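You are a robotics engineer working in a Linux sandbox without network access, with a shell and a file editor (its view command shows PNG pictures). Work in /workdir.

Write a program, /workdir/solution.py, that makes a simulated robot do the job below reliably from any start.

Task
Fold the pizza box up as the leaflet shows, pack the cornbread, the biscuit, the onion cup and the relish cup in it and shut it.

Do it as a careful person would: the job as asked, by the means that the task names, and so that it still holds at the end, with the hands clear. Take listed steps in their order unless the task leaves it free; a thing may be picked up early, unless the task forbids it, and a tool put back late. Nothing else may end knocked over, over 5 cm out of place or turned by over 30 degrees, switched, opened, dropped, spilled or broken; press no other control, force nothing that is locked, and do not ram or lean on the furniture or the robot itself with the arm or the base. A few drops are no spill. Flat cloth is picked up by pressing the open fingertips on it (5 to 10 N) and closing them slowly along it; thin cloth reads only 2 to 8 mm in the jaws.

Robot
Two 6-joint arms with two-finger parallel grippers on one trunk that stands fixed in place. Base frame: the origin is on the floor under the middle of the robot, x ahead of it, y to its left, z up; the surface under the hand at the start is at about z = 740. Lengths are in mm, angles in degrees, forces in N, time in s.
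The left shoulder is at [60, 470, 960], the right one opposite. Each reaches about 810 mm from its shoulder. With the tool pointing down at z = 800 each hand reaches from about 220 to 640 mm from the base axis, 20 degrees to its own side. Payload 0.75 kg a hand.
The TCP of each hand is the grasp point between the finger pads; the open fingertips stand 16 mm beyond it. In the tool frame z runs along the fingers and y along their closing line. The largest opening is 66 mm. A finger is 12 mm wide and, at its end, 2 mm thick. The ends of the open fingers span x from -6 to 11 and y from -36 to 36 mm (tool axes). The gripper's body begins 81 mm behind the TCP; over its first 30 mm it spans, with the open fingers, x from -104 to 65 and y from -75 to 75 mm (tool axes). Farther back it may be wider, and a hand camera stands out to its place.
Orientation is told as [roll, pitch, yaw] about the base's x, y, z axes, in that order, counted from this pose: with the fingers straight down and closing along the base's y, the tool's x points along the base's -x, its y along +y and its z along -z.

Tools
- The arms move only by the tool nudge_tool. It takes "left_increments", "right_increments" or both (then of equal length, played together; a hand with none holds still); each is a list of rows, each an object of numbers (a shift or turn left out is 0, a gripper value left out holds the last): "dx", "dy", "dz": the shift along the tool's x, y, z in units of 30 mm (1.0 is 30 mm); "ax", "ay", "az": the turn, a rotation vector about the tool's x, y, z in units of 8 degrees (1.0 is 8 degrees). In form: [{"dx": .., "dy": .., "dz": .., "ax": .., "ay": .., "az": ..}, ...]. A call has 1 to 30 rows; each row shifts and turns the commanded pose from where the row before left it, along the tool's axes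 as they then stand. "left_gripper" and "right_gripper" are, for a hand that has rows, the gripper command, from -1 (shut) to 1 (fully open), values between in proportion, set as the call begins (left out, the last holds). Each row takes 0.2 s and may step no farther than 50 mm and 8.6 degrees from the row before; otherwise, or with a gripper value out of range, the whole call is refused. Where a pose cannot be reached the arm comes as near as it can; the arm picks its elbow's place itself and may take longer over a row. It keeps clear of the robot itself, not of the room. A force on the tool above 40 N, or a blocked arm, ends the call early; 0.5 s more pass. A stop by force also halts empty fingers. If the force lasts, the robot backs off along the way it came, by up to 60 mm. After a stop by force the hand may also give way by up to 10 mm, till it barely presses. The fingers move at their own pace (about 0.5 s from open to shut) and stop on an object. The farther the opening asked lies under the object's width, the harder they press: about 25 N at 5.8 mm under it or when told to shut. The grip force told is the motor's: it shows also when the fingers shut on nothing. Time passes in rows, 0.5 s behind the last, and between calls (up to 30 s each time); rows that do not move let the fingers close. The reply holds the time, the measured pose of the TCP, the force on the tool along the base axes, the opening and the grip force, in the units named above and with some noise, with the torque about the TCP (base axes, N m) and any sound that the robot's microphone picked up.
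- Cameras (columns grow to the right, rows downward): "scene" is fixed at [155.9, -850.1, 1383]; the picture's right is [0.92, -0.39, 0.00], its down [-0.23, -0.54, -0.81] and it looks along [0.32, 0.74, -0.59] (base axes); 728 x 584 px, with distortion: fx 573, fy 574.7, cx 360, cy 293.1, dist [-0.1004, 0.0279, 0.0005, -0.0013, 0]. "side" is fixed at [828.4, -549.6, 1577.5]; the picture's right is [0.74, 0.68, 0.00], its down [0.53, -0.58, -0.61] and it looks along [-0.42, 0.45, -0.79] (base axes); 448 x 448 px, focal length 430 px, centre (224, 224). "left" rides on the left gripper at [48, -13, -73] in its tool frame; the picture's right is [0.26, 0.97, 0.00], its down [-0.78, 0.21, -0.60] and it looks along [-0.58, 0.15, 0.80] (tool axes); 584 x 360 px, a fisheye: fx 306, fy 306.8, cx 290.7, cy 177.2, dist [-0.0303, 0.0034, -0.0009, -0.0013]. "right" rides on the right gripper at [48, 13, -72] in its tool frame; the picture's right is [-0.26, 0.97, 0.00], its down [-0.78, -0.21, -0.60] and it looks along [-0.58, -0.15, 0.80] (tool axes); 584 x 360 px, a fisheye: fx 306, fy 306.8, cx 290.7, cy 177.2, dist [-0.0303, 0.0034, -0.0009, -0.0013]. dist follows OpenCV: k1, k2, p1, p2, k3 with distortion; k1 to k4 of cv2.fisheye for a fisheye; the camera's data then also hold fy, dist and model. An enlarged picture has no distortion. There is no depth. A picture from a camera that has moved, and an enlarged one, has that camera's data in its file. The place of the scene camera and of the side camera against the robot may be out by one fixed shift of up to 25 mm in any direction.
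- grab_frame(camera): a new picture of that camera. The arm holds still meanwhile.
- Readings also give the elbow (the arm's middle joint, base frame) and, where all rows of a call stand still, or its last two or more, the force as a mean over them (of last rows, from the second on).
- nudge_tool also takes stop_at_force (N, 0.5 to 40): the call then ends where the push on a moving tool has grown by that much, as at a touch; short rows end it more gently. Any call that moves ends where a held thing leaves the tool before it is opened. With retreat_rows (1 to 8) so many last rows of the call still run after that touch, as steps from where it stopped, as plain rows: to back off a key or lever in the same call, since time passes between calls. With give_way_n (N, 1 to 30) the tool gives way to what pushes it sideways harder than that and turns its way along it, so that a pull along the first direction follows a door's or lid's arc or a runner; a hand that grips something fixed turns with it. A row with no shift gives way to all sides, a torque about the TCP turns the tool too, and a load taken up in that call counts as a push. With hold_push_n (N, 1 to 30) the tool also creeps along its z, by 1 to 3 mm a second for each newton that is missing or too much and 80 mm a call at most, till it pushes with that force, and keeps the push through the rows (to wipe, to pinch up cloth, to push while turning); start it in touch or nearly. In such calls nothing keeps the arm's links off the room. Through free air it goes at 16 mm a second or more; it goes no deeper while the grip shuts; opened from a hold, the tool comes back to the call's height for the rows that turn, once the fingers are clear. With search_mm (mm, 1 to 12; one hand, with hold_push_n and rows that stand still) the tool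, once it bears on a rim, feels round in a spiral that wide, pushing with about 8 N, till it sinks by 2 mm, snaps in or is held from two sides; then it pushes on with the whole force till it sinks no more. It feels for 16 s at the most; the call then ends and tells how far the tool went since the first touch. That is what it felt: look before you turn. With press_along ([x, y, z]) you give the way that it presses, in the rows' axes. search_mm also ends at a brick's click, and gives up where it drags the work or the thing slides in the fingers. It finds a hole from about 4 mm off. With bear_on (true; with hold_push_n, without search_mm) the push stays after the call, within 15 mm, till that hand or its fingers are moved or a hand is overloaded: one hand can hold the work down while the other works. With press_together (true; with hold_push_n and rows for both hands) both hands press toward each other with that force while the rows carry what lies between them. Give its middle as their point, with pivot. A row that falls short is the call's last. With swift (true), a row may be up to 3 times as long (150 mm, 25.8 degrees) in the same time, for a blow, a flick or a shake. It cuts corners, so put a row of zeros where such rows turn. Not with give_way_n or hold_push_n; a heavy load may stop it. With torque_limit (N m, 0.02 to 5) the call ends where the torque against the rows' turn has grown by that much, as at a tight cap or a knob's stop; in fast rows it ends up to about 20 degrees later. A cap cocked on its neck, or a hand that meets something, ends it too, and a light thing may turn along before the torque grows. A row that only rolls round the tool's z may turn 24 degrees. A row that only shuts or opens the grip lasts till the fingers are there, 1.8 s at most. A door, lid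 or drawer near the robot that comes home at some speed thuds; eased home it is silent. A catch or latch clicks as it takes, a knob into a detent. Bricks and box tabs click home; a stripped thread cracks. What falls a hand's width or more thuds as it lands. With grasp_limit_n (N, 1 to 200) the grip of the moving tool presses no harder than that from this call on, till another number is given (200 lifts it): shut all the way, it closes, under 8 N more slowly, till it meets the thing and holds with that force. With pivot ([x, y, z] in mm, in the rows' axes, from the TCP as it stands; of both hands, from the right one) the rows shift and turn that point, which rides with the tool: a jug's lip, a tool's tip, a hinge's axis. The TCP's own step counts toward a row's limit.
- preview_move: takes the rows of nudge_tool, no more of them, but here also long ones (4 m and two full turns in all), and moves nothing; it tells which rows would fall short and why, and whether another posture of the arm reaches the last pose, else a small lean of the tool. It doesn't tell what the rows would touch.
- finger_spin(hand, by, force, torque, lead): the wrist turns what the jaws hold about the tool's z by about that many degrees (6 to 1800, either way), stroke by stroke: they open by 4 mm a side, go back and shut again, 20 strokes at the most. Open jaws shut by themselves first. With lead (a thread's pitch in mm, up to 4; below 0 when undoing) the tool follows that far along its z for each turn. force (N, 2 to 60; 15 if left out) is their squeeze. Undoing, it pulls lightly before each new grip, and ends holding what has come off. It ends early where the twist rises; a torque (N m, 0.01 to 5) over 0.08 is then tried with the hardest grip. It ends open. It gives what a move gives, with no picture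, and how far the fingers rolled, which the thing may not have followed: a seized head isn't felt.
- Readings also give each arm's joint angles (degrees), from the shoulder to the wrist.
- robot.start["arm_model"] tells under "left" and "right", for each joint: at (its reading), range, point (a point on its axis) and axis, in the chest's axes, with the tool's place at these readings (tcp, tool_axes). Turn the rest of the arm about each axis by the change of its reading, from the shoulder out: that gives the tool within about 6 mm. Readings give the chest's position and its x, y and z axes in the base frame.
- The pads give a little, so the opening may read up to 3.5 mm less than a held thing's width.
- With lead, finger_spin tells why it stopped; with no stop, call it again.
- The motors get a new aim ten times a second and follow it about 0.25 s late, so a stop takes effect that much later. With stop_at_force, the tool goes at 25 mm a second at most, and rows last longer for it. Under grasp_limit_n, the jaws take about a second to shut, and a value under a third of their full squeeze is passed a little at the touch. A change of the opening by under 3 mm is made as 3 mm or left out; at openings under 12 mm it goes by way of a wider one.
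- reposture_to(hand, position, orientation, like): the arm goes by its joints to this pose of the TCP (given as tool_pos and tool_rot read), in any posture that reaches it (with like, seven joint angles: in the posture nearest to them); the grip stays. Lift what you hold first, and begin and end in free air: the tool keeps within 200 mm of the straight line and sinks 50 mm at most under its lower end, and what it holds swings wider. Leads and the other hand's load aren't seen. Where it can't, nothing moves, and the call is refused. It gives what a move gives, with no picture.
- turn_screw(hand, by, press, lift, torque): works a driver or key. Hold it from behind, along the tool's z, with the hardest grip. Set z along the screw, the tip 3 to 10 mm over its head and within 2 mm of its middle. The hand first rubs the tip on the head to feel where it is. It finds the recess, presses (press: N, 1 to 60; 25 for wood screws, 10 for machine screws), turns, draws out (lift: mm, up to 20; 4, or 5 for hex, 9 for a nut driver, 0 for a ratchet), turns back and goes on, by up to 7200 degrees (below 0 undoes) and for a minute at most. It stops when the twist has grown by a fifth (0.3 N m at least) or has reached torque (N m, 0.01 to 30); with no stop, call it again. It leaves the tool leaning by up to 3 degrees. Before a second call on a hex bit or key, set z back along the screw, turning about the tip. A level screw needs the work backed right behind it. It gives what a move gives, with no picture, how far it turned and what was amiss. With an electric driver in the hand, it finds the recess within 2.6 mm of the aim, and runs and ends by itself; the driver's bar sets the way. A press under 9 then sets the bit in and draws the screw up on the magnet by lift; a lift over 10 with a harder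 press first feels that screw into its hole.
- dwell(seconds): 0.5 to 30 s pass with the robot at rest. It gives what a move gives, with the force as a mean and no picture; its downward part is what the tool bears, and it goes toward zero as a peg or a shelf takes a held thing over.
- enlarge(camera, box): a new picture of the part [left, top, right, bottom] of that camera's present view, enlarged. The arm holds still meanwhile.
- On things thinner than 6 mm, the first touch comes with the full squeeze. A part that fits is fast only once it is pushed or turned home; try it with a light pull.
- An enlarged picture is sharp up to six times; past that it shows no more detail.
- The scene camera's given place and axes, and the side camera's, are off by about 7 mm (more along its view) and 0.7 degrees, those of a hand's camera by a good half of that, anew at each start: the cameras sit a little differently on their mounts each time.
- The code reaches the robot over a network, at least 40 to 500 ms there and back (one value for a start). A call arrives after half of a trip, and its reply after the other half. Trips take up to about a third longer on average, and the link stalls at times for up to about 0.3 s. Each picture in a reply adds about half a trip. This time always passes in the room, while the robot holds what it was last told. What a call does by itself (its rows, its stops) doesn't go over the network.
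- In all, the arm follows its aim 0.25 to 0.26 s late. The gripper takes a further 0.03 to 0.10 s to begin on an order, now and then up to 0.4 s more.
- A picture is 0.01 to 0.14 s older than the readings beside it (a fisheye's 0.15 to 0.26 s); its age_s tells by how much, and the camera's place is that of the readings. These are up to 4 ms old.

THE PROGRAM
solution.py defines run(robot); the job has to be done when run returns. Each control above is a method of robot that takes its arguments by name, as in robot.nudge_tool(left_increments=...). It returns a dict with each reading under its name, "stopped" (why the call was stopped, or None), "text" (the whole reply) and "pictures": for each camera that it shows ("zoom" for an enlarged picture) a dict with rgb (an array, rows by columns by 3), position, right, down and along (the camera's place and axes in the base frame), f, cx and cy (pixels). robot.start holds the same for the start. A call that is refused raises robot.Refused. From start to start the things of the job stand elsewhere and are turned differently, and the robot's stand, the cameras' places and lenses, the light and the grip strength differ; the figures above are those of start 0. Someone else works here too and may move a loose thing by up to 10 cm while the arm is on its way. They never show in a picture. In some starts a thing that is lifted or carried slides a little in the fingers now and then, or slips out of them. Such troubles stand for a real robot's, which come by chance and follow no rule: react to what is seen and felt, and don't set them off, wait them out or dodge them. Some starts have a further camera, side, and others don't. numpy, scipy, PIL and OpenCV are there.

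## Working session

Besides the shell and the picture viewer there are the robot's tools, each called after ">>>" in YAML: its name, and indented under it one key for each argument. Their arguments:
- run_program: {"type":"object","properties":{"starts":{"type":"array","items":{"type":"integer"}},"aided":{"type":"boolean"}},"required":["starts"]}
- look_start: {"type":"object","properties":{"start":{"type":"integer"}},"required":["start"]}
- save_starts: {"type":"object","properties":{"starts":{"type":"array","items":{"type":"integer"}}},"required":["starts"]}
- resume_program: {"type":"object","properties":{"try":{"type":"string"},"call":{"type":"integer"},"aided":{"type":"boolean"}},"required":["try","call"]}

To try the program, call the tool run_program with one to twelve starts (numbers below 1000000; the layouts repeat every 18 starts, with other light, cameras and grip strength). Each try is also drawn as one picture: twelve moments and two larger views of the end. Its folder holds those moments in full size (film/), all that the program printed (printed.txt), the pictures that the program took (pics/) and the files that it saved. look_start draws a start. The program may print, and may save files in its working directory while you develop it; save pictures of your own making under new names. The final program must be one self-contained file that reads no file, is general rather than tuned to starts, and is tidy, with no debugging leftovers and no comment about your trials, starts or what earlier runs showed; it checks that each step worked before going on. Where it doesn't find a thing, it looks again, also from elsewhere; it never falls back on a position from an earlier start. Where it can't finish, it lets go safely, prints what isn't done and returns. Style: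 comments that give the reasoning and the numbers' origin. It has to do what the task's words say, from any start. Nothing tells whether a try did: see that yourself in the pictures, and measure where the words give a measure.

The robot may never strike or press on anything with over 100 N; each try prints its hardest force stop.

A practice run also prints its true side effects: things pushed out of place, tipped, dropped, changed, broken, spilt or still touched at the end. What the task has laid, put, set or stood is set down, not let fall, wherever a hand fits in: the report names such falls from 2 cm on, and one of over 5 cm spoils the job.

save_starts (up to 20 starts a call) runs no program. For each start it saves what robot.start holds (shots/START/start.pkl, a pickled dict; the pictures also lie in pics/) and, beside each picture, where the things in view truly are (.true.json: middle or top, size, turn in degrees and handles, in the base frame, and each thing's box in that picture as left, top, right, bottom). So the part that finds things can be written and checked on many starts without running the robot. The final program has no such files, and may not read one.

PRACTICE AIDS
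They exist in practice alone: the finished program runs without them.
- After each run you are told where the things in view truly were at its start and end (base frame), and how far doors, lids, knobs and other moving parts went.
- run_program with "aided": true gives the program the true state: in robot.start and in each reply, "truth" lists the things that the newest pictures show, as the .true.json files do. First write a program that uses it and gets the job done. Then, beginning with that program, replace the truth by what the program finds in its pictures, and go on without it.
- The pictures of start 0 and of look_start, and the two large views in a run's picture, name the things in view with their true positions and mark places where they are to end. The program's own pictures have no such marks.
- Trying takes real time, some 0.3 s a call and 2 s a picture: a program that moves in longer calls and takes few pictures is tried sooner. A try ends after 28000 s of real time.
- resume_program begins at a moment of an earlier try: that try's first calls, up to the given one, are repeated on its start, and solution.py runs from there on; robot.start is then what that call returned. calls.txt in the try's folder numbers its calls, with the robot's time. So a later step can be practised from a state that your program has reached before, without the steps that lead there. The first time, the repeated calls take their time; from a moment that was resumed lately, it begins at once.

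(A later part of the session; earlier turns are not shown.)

>>> run_program:
  starts: [4,11,17]
  aided: true

```text
start 4: the program ran to its end; ended at 151 s after 90 calls; force stops 0; side effects: none; picture: runs/054_start4/film.png
truly, at the start (base frame, mm): pizza box middle [494.0, -171.0, 753.0], turned -179.0 degrees; cornbread middle [351.0, 140.0, 776.0], turned -86.0 degrees; pizza box inside top [494.0, -173.0, 755.0], turned -179.0 degrees; biscuit middle [431.0, 141.0, 769.0], turned 91.0 degrees; onion cup middle [530.0, 143.0, 766.0], turned 91.0 degrees; relish cup middle [609.0, 144.0, 766.0], turned 91.0 degrees; pizza box right side middle [376.0, -173.0, 753.0], turned to -0.0 degrees (shut 90.0, open 0.0); pizza box right back ear middle [378.0, -296.0, 753.0], turned to 0.0 degrees (shut 90.0, open 0.0); pizza box right front ear middle [374.0, -51.0, 753.0], turned to -0.0 degrees (shut 90.0, open 0.0); black packing board middle [494.0, -193.0, 746.0], turned -89.0 degrees; sheet pan middle [493.0, 218.0, 757.0], turned -46.0 degrees; pizza box back wall middle [496.0, -294.0, 753.0], turned to 0.0 degrees (shut 90.0, open 0.0); pizza box front wall middle [492.0, -48.0, 753.0], turned to -0.0 degrees (shut 90.0, open 0.0); pizza box wall top middle [492.0, -18.0, 753.0], turned to 0.0 degrees (shut 90.0, open 0.0); pizza box inner wall middle [491.0, 11.0, 753.0], turned to 0.0 degrees (shut 90.0, open 0.0); pizza box right lid wing middle [390.0, -418.0, 753.0], turned to 0.0 degrees (shut 90.0, open 0.0)
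truly, at the end (base frame, mm): pizza box middle [494.0, -171.0, 753.0], turned -179.0 degrees; cornbread middle [351.0, 140.0, 776.0], turned -86.0 degrees; pizza box inside top [494.0, -173.0, 755.0], turned -179.0 degrees; biscuit middle [431.0, 141.0, 769.0], turned 91.0 degrees; onion cup middle [530.0, 143.0, 766.0], turned 91.0 degrees; relish cup middle [609.0, 144.0, 766.0], turned 91.0 degrees; pizza box right lid wing middle [390.0, -418.0, 753.0], turned to 0.0 degrees (shut 90.0, open 0.0); pizza box right back ear middle [378.0, -296.0, 753.0], turned to 0.0 degrees (shut 90.0, open 0.0); pizza box lid middle [498.0, -412.0, 753.0], turned to -0.0 degrees (shut 90.0, open 0.0); pizza box lid flap middle [500.0, -526.0, 753.0], turned to 0.0 degrees (shut 90.0, open 0.0); pizza box back wall middle [496.0, -294.0, 753.0], turned to 0.0 degrees (shut 90.0, open 0.0); pizza box right side middle [376.0, -173.0, 753.0], turned to -0.0 degrees (shut 90.0, open 0.0); pizza box left lid wing middle [606.0, -414.0, 753.0], turned to -0.0 degrees (shut 90.0, open 0.0); sheet pan middle [493.0, 218.0, 757.0], turned -46.0 degrees; black packing board middle [494.0, -193.0, 746.0], turned -89.0 degrees; pizza box left back ear middle [614.0, -292.0, 753.0], turned to 0.0 degrees (shut 90.0, open 0.0)
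truly, parts that move: pizza box right side turns from 90 (shut) to 0 (open) degrees: -0 at the start, -0 to -0 on the way, -0 at the end; pizza box right back ear turns from 90 (shut) to 0 (open) degrees: 0 at the start, 0 to 0 on the way, 0 at the end; pizza box right front ear turns from 90 (shut) to 0 (open) degrees: -0 at the start, -0 to -0 on the way, -0 at the end; pizza box back wall turns from 90 (shut) to 0 (open) degrees: 0 at the start, 0 to 0 on the way, 0 at the end; pizza box front wall turns from 90 (shut) to 0 (open) degrees: -0 at the start, -0 to -0 on the way, -0 at the end; pizza box wall top turns from 90 (shut) to 0 (open) degrees: 0 at the start, 0 to 0 on the way, 0 at the end; pizza box inner wall turns from 90 (shut) to 0 (open) degrees: 0 at the start, 0 to 0 on the way, 0 at the end; pizza box right lid wing turns from 90 (shut) to 0 (open) degrees: 0 at the start, 0 to 0 on the way, 0 at the end

start 11: the program ran to its end; ended at 141 s after 90 calls; force stops 0; side effects: none; picture: runs/054_start11/film.png
truly, at the start (base frame, mm): pizza box middle [494.0, -31.0, 753.0], turned 179.0 degrees; cornbread middle [381.0, 284.0, 770.0], turned -88.0 degrees; pizza box inside top [494.0, -33.0, 755.0], turned 179.0 degrees; biscuit middle [461.0, 283.0, 769.0], turned 89.0 degrees; onion cup middle [540.0, 281.0, 770.0], turned 89.0 degrees; relish cup middle [619.0, 280.0, 770.0], turned 89.0 degrees; pizza box right side middle [376.0, -29.0, 753.0], turned to 0.0 degrees (shut 90.0, open 0.0); pizza box right back ear middle [374.0, -152.0, 753.0], turned to 0.0 degrees (shut 90.0, open 0.0); black packing board middle [493.0, -53.0, 746.0], turned -91.0 degrees; pizza box back wall middle [492.0, -155.0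, 753.0], turned to -0.0 degrees (shut 90.0, open 0.0); pizza box right front ear middle [378.0, 93.0, 753.0], turned to -0.0 degrees (shut 90.0, open 0.0); pizza box right lid wing middle [382.0, -274.0, 753.0], turned to 0.0 degrees (shut 90.0, open 0.0); sheet pan middle [499.0, 282.0, 757.0], turned -91.0 degrees; pizza box front wall middle [496.0, 92.0, 753.0], turned to -0.0 degrees (shut 90.0, open 0.0); pizza box lid middle [490.0, -272.0, 753.0], turned to 0.0 degrees (shut 90.0, open 0.0); pizza box wall top middle [496.0, 122.0, 753.0], turned to -0.0 degrees (shut 90.0, open 0.0)
truly, at the end (base frame, mm): pizza box middle [494.0, -31.0, 753.0], turned 179.0 degrees; cornbread middle [381.0, 284.0, 770.0], turned -88.0 degrees; pizza box inside top [494.0, -33.0, 755.0], turned 179.0 degrees; biscuit middle [461.0, 283.0, 769.0], turned 89.0 degrees; onion cup middle [540.0, 281.0, 770.0], turned 89.0 degrees; relish cup middle [619.0, 280.0, 770.0], turned 89.0 degrees; pizza box lid flap middle [488.0, -386.0, 753.0], turned to 0.0 degrees (shut 90.0, open 0.0); pizza box right lid wing middle [382.0, -274.0, 753.0], turned to 0.0 degrees (shut 90.0, open 0.0); pizza box lid middle [490.0, -272.0, 753.0], turned to 0.0 degrees (shut 90.0, open 0.0); sheet pan middle [499.0, 282.0, 757.0], turned -91.0 degrees; pizza box right back ear middle [374.0, -152.0, 753.0], turned to 0.0 degrees (shut 90.0, open 0.0); pizza box left lid wing middle [598.0, -278.0, 753.0], turned to 0.0 degrees (shut 90.0, open 0.0)
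truly, parts that move: pizza box right side turns from 90 (shut) to 0 (open) degrees: 0 at the start, 0 to 0 on the way, 0 at the end; pizza box right back ear turns from 90 (shut) to 0 (open) degrees: 0 at the start, 0 to 0 on the way, 0 at the end; pizza box back wall turns from 90 (shut) to 0 (open) degrees: -0 at the start, -0 to -0 on the way, -0 at the end; pizza box right front ear turns from 90 (shut) to 0 (open) degrees: -0 at the start, -0 to -0 on the way, -0 at the end; pizza box right lid wing turns from 90 (shut) to 0 (open) degrees: 0 at the start, 0 to 0 on the way, 0 at the end; pizza box front wall turns from 90 (shut) to 0 (open) degrees: -0 at the start, -0 to -0 on the way, -0 at the end; pizza box lid turns from 90 (shut) to 0 (open) degrees: 0 at the start, 0 to 0 on the way, 0 at the end; pizza box wall top turns from 90 (shut) to 0 (open) degrees: -0 at the start, -0 to -0 on the way, -0 at the end

start 17: the program ran to its end; ended at 131 s after 90 calls; force stops 0; side effects: none; picture: runs/054_start17/film.png
truly, at the start (base frame, mm): pizza box middle [440.0, -195.0, 753.0], turned -180.0 degrees; cornbread middle [319.0, 116.0, 766.0], turned -88.0 degrees; pizza box inside top [440.0, -197.0, 755.0], turned -180.0 degrees; biscuit middle [399.0, 137.0, 775.0], turned 90.0 degrees; onion cup middle [483.0, 164.0, 770.0], turned 83.0 degrees; relish cup middle [550.0, 137.0, 773.0], turned 84.0 degrees; pizza box right front ear middle [321.0, -73.0, 753.0], turned to -0.0 degrees (shut 90.0, open 0.0); pizza box right side middle [321.0, -196.0, 753.0], turned to 0.0 degrees (shut 90.0, open 0.0); pizza box front wall middle [439.0, -72.0, 753.0], turned to -0.0 degrees (shut 90.0, open 0.0); pizza box wall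 top middle [438.0, -42.0, 753.0], turned to 0.0 degrees (shut 90.0, open 0.0); pizza box inner wall middle [438.0, -12.0, 753.0], turned to 0.0 degrees (shut 90.0, open 0.0); black packing board middle [440.0, -217.0, 746.0], turned -90.0 degrees; sheet pan middle [418.0, 188.0, 757.0], turned 79.0 degrees; pizza box right back ear middle [322.0, -318.0, 753.0], turned to 0.0 degrees (shut 90.0, open 0.0); pizza box back wall middle [440.0, -318.0, 753.0], turned to 0.0 degrees (shut 90.0, open 0.0); pizza box left front ear middle [557.0, -72.0, 753.0], turned to -0.0 degrees (shut 90.0, open 0.0)
truly, at the end (base frame, mm): pizza box middle [440.0, -195.0, 753.0], turned -180.0 degrees; cornbread middle [319.0, 116.0, 766.0], turned -88.0 degrees; pizza box inside top [440.0, -197.0, 755.0], turned -180.0 degrees; biscuit middle [399.0, 137.0, 775.0], turned 90.0 degrees; onion cup middle [483.0, 164.0, 770.0], turned 83.0 degrees; relish cup middle [550.0, 137.0, 773.0], turned 84.0 degrees; pizza box right lid wing middle [333.0, -441.0, 753.0], turned to -0.0 degrees (shut 90.0, open 0.0); pizza box lid middle [441.0, -436.0, 753.0], turned to -0.0 degrees (shut 90.0, open 0.0); pizza box right back ear middle [322.0, -318.0, 753.0], turned to 0.0 degrees (shut 90.0, open 0.0); pizza box lid flap middle [442.0, -550.0, 753.0], turned to 0.0 degrees (shut 90.0, open 0.0); pizza box back wall middle [440.0, -318.0, 753.0], turned to 0.0 degrees (shut 90.0, open 0.0); pizza box left lid wing middle [549.0, -439.0, 753.0], turned to -0.0 degrees (shut 90.0, open 0.0); pizza box right side middle [321.0, -196.0, 753.0], turned to 0.0 degrees (shut 90.0, open 0.0); black packing board middle [440.0, -217.0, 746.0], turned -90.0 degrees; pizza box left back ear middle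 [558.0, -317.0, 753.0], turned to 0.0 degrees (shut 90.0, open 0.0); sheet pan middle [418.0, 188.0, 757.0], turned 79.0 degrees
truly, parts that move: pizza box right front ear turns from 90 (shut) to 0 (open) degrees: -0 at the start, -0 to -0 on the way, -0 at the end; pizza box right side turns from 90 (shut) to 0 (open) degrees: 0 at the start, 0 to 0 on the way, 0 at the end; pizza box front wall turns from 90 (shut) to 0 (open) degrees: -0 at the start, -0 to -0 on the way, -0 at the end; pizza box wall top turns from 90 (shut) to 0 (open) degrees: 0 at the start, 0 to 0 on the way, 0 at the end; pizza box inner wall turns from 90 (shut) to 0 (open) degrees: 0 at the start, 0 to 0 on the way, 0 at the end; pizza box right back ear turns from 90 (shut) to 0 (open) degrees: 0 at the start, 0 to 0 on the way, 0 at the end; pizza box back wall turns from 90 (shut) to 0 (open) degrees: 0 at the start, 0 to 0 on the way, 0 at the end; pizza box left front ear turns from 90 (shut) to 0 (open) degrees: -0 at the start, -0 to -0 on the way, -0 at the end
```

```bash
cd /workdir; grep -v '^$' runs/054*/printed.txt; ls runs/054_start4/pics | head -14
```

```text
runs/054_start11/printed.txt:== calibrate 0 t0 real0
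runs/054_start11/printed.txt:== ALL DONE 90 real97
runs/054_start17/printed.txt:== calibrate 0 t0 real0
runs/054_start17/printed.txt:== ALL DONE 90 real92
runs/054_start4/printed.txt:== calibrate 0 t0 real0
runs/054_start4/printed.txt:== ALL DONE 90 real98
000_left.json
000_left.png
000_right.json
000_right.png
000_scene.json
000_scene.png
000_side.json
000_side.png
004_scene.json
004_scene.png
005_side.json
005_side.png
009_left.json
009_left.png
```

```bash
cd /workdir && ls && ls src dev runs | head -150
```

```text
dev
pics
runs
shots
solution.py
src
start0
dev:
body.py
build.py
cal.pkl
cal.py
cal2.py
cam.py
dry.py
e1.py
e10.py
e11.py
e12.py
e13.py
e2.py
e3.py
e4.py
e5.py
e6.py
e7.py
e8.py
e9.py
last.py
lib0.py
mk.py
off.py
p.sh
tile.py
wrap.py

runs:
002_start0
003_start0
004_start0
005_start0
005_start1
005_start2
006_start0
007_start0
008_start0
009_start0
010_start0
011_start0
012_start0
013_start0
014_start0
015_start0
016_start0
017_start0
018_start0
019_start0
020_start0
021_start0
022_start0
023_start0
024_start0
025_start0
026_start0
027_start0
028_start0
029_start0
030_start0
031_start0
032_start0
033_start0
034_start0
035_start0
036_start0
037_start0
038_start0
039_start0
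040_start0
041_start0
042_start0
043_start0
044_start0
045_start0
046_start0
047_start0
048_start0
049_start0
050_start0
051_start0
052_start0
053_start0
053_start11
053_start12
053_start17
053_start4
053_start7
054_start11
054_start17
054_start4

src:
a_base.py
b_arm.py
c_vision.py
e_job.py
```

```bash
cd /workdir && cat src/a_base.py src/b_arm.py
```

```text
"""Fold the pizza box as the leaflet shows, pack the four foods in it and shut it.

Lengths are in mm, angles in degrees (joint angles in radians), forces in N.

The readings put the fingertips up to a centimetre from where they are, and the
card is 3 mm thick.  So the flat blank first serves as a calibration target for
both arms and all cameras.  After that a hinged model of the box is fitted to
fresh pictures before each step, to aim it, and after it, to check it.
"""
from collections import namedtuple

import cv2
import numpy as np
from scipy.spatial.transform import Rotation


# ---------------------------------------------------------------- geometry

def vec(*values):
    return np.array(values, float)


X, Y, UP = np.eye(3)
ZERO = np.zeros(3)


def cos(degrees):
    return np.cos(np.radians(degrees))


def sin(degrees):
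    return np.sin(np.radians(degrees))


def norm(v):
    return np.linalg.norm(v, axis=-1)


def unit(v):
    return v / np.maximum(norm(v), 1e-9)[..., None]


def dot(a, b):
    return (a * b).sum(-1)


def turn(axis, degrees=1.0):
    """Rotation matrix for a turn by length(axis) * degrees about the axis."""
    return cv2.Rodrigues(np.radians(degrees) * np.asarray(axis, float))[0]


def turn_between(a, b):
    """Rotation vector, in the axes a, that takes the axes a to the axes b."""
    return Rotation.from_matrix(a.T @ b).as_rotvec(degrees=True)


def tool_axes(pointing, closing):
    """Axes of a hand whose fingers point and close along the given ways."""
    z = unit(pointing)
    y = unit(closing - z * (closing @ z))
    return np.stack([np.cross(y, z), y, z], 1)


def steps(first, last, count):
    """Even steps that leave out the first value and end on the last."""
    return np.linspace(first, last, count + 1)[1:]


class StepFailed(Exception):
    """A step did not come out as it should."""


# -------------------------------------------------------------------- arms

# Shoulders, link lengths and joint ranges are those of robot.start["arm_model"],
# with the upper arm counted as the straight line from shoulder to elbow.
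SHOULDER = {"left": vec(60, 470, 960), "right": vec(60, -470, 960)}
UPPER_ARM, FOREARM, HAND = 305.9, 300.0, 199.7
# The ranges, less a margin for calibration and load, and clear of the straight
# elbow and the straight wrist.
JOINT_LOW = np.radians([-170, -60, 22, -168, 12, -168])
JOINT_HIGH = np.radians([170, 77, 160, 168, 121, 168])

# Each joint's stiffness (N m / rad), its sag under the arm's own weight
# (rad / N m) and the lag that friction leaves (rad): commands against readings.
STIFFNESS = vec(150, 265, 227, 20, 45, 10)
SAG = np.radians([0, 0.12, 0.17, 0.5, 0.5, 0])
FRICTION_LAG = np.radians([0.12, 0.65, 0.5, 0.12, 0.1, 0.25])

OPEN = 66
TIP = vec(2, 0, 16)  # midway between the fingertips, in tool axes

# Rail, motor, camera housing and wrist as blocks (x, y, z ranges in tool axes).
HAND_BLOCKS = [((-20, 20), (-75, 75), (-102, -72)), ((-28, 66), (-30, 30), (-140, -76)),
               ((-108, -25), (-22, 22), (-140, -94)), ((-30, 30), (-35, 35), (-225, -140))]

# Put the hand's `spot` (tool axes) on `point` and have it push there with `force`.
Aim = namedtuple("Aim", "point axes spot force", defaults=(TIP, ZERO))


def links(hand, q):
    """Axis of each joint, a point on each axis, and the tool's axes."""
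    axes, place = np.eye(3), SHOULDER[hand]
    ways, places = [], []
    for way, angle, length in zip((UP, Y, Y, UP, Y, UP), q, (0, UPPER_ARM, FOREARM, 0, 0, 0)):
        ways.append(axes @ way)
        places.append(place)
        axes = axes @ turn(way, np.degrees(angle))
        place = place + axes[:, 2] * length
    return np.array(ways), np.array(places), axes


def forward(hand, q):
    _, places, axes = links(hand, q)
    return places[5] + axes[:, 2] * HAND, axes


def inverse(hand, tcp, axes):
    wrist = tcp - axes[:, 2] * HAND - SHOULDER[hand]
    elbow = np.arccos(np.clip((wrist @ wrist - UPPER_ARM ** 2 - FOREARM ** 2)
                              / (2 * UPPER_ARM * FOREARM), -1, 1))
    waist = np.arctan2(wrist[1], wrist[0])
    shoulder = (np.arctan2(norm(wrist[:2]), wrist[2])
                - np.arctan2(FOREARM * np.sin(elbow), UPPER_ARM + FOREARM * np.cos(elbow)))
    m = (turn(UP, np.degrees(waist)) @ turn(Y, np.degrees(shoulder + elbow))).T @ axes
    return vec(waist, shoulder, elbow, np.arctan2(m[1, 2], m[0, 2]),
               np.arccos(np.clip(m[2, 2], -1, 1)), np.arctan2(m[2, 1], -m[2, 0]))


def own_weight(hand, q):
    """Torque of the arm's weight on each joint (N m); each link weighs about 0.8 kg."""
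    ways, places, axes = links(hand, q)
    torque = np.zeros(6)
    for joints, mass, middle in ((2, 0.8, places[1:3].mean(0)), (3, 0.75, places[2:4].mean(0)),
                                 (6, 0.8, places[5] + axes @ vec(-6, 0, 100))):
        torque[:joints] += mass * 9.81e-3 * dot(ways, np.cross(UP, middle - places))[:joints]
    return torque


def finger(axes, way, opening=OPEN, back=0):
    """Spot on the pad of the finger that lies toward `way`, `back` behind its tip.

    The pads stand 5.5 degrees (a slope of 0.096) apart from the tool's axis."""
    return TIP + vec(0, np.sign(axes[:, 1] @ way) * (opening / 2 + 0.096 * back), -back)


class Arm:
    """One arm, moved by true poses: misreading, sag and friction are made up for."""

    def __init__(self, rig, name):
        self.rig, self.name = rig, name
        self.misreading = np.zeros(12)  # each joint's offset, then its flex per N m
        self.lead = np.zeros(6)
        q = self.read_joints()
        self.sent = forward(name, q - SAG * own_weight(name, q))
        self.rest_here()

    def read_pose(self):
        turned = Rotation.from_euler("xyz", self.rig.reply[self.name + "_tool_rot"], degrees=True)
        return (vec(*self.rig.reply[self.name + "_tool_pos"]),
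                turned.as_matrix() @ np.diag([-1.0, 1, -1]))

    def read_joints(self):
        return inverse(self.name, *self.read_pose())

    def joint_error(self, q, misreading=None):
        offset, flex = np.split(self.misreading if misreading is None else misreading, 2)
        return np.radians(offset + flex * own_weight(self.name, q))

    def joints(self):
        q = self.read_joints()
        return q + self.joint_error(q)

    def where(self, spot=TIP):
        tcp, axes = forward(self.name, self.joints())
        return tcp + axes @ spot

    @property
    def opening(self):
        return self.rig.reply[self.name + "_opening"]

    def rest_here(self):
        self.aim = Aim(self.where(), forward(self.name, self.joints())[1])

    def joints_for(self, aim):
        return inverse(self.name, aim.point - aim.axes @ aim.spot, aim.axes)

    def reaches(self, aim):
        q = self.joints_for(aim)
        return bool(np.all((q > JOINT_LOW) & (q < JOINT_HIGH)))

    def lean(self, aim, about, wish=0):
        """The aim, tilted about an axis by as near to `wish` as the arm can reach."""
        for angle in sorted(range(-56, 57), key=lambda a: abs(a - wish)):
            tilted = aim._replace(axes=turn(about, angle) @ aim.axes)
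            if self.reaches(tilted):
                return tilted
        raise StepFailed(f"the {self.name} hand cannot reach {aim.point.round()}")

    def radial(self, point, tilt):
        """Tool axes tilted straight away from the shoulder, as reaches farthest."""
        out = unit((point - SHOULDER[self.name]) * [1, 1, 0])
        return tool_axes(out * sin(tilt) - UP * cos(tilt), np.cross(UP, out))

    def hulls(self):
        """Corner points of convex pieces that cover the arm, the fingers first."""
        _, places, axes = links(self.name, self.joints())
        gap = self.opening / 2
        pieces = [[(2 + a * half, side * (gap + y), 16 - back) for a in (-1, 1)
                   for back, half, ys in ((-2, 7, (-2, 4)), (70, 30, (4, 34))) for y in ys]
                  for side in (-1, 1)]
        pieces += [[(x, y, z) for x in xs for y in ys for z in zs] for xs, ys, zs in HAND_BLOCKS]
        pieces = [places[5] + (np.array(piece) + UP * HAND) @ axes.T for piece in pieces]
        ball = np.vstack([np.eye(3), -np.eye(3)]) * 70
        return pieces + [np.vstack([a + ball, b + ball]) for a, b in (
            (places[1] - UP * 120, places[1]), places[1:3], places[2:4])]

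    def command_for(self, aim):
        """The pose to command so that the soft joints come to rest on the aim."""
        q = self.joints_for(aim)
        self.lead = np.clip(self.lead + 4 * (q - self.joints_for(self.aim)),
                            -FRICTION_LAG, FRICTION_LAG)
        self.aim = aim
        ways, places, _ = links(self.name, q)
        push = np.cross(ways, aim.point - places) @ aim.force / 1000 / STIFFNESS
        return forward(self.name, q - self.joint_error(q) - SAG * own_weight(self.name, q)
                       + self.lead + push)

    def row_to(self, aim):
        """The next row; what it has beyond a row's limits is left to the rows after it."""
        (tcp, axes), (goal, goal_axes) = self.sent, self.command_for(aim)
        shift, spin = axes.T @ (goal - tcp), turn_between(axes, goal_axes)
        share = 1 / max(1, norm(shift) / 49, norm(spin) / 8.5)
        self.sent = tcp + axes @ shift * share, axes @ turn(spin, share)
        values = np.r_[shift / 30, spin / 8] * share
        return dict(zip(("dx", "dy", "dz", "ax", "ay", "az"), values.tolist()))

    def path(self, aims, step=25):
        """Straight lines through the aims, cut into rows of `step` mm, 7 degrees, 5 N."""
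        rows, last = [], self.aim
        for aim in aims:
            start = last.point + last.axes @ (aim.spot - last.spot)
            spin = turn_between(last.axes, aim.axes)
            count = int(np.ceil(max(1, norm(aim.point - start) / step, norm(spin) / 7,
                                    norm(aim.force - last.force) / 5)))
            rows += [Aim(start + (aim.point - start) * k, last.axes @ turn(spin, k), aim.spot,
                         last.force + (aim.force - last.force) * k) for k in steps(0, 1, count)]
            last = aim
        return rows

    def swing(self, aim):
        """Rows for a long way through free air: by the joints, so that none passes its
        range, but never dipping under the straight line."""
        q0, q1 = self.joints_for(self.aim), self.joints_for(aim)
        z0 = (self.aim.point + self.aim.axes @ (aim.spot - self.aim.spot))[2]
        aims = []
        for k in steps(0, 1, 1 + int(np.degrees(np.abs(q1 - q0).max()) / 12)):
            tcp, axes = forward(self.name, q0 + (q1 - q0) * k)
            point = tcp + axes @ aim.spot
            point[2] = max(point[2], z0 + (aim.point[2] - z0) * k)
            aims.append(Aim(point, axes, aim.spot))
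        return self.path(aims, 35)

    def move(self, *aims, step=25, jaws=None, **options):
        self.rig.play({self: self.path(aims, step)}, {self: jaws}, **options)

    def travel(self, aim, jaws=None):
        self.rig.play({self: self.swing(aim)}, {self: jaws})

    def shift(self, by, step=25, jaws=None):
        self.move(self.aim._replace(point=self.aim.point + by), step=step, jaws=jaws)

    def press(self, force):
        self.move(self.aim._replace(force=force))

    def jaws(self, opening, rows=3, **options):
        self.rig.play({self: [self.aim] * rows}, {self: opening}, **options)


def raised(aim, height):
    return aim._replace(point=aim.point + UP * height, force=ZERO)


class Rig:
    """The robot: both arms, the latest reply, and what has been heard."""

    def __init__(self, robot):
        self.robot, self.reply = robot, robot.start
        self.fixed_cameras = [c for c in ("scene", "side") if c in robot.start["pictures"]]
        self.clicks = 0
        self.arms = {name: Arm(self, name) for name in SHOULDER}

    def call(self, control, **arguments):
        # A picture comes without readings, so the last ones are kept.
        self.reply = {**self.reply, **getattr(self.robot, control)(**arguments)}
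        self.clicks += sum(line.count("click") for line in self.reply["text"].split("\n")
                           if line.startswith("heard"))

    def wait(self, seconds):
        self.call("dwell", seconds=seconds)

    def play(self, paths, jaws=None, **options):
        """Run rows for one arm or both together; the shorter path holds its end."""
        count, done = max(map(len, paths.values())), 0
        while done < count:
            rows = range(done, min(count, done + 30))
            arguments = {arm.name + "_increments": [arm.row_to(path[min(k, len(path) - 1)])
                                                    for k in rows] for arm, path in paths.items()}
            for arm, opening in (jaws or {}).items():
                if opening is not None:
                    arguments[arm.name + "_gripper"] = float(np.clip(opening / OPEN, 0, 1) * 2 - 1)
            self.call("nudge_tool", **arguments, **options)
            stopped = self.reply["stopped"]
            if not stopped and "out of reach" not in self.reply["text"]:
                done = rows.stop
                continue
            for arm in self.arms.values():  # a stop makes the measured pose the commanded one
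                arm.sent = arm.read_pose()
            if not stopped or "left the tool" not in stopped:
                for arm in self.arms.values():
                    arm.rest_here()
                raise StepFailed(stopped or "a pose was out of reach")
            # This stop also comes when a pinched panel merely bears on one pad alone.
            # Go on, with both hands' pushes renewed; the steps check their grip themselves.
            done += int(stopped.split("row ")[1].split()[0]) - 1 if "row " in stopped else 0
            paths = {arm: paths.get(arm, [arm.aim]) for arm in self.arms.values()}
```

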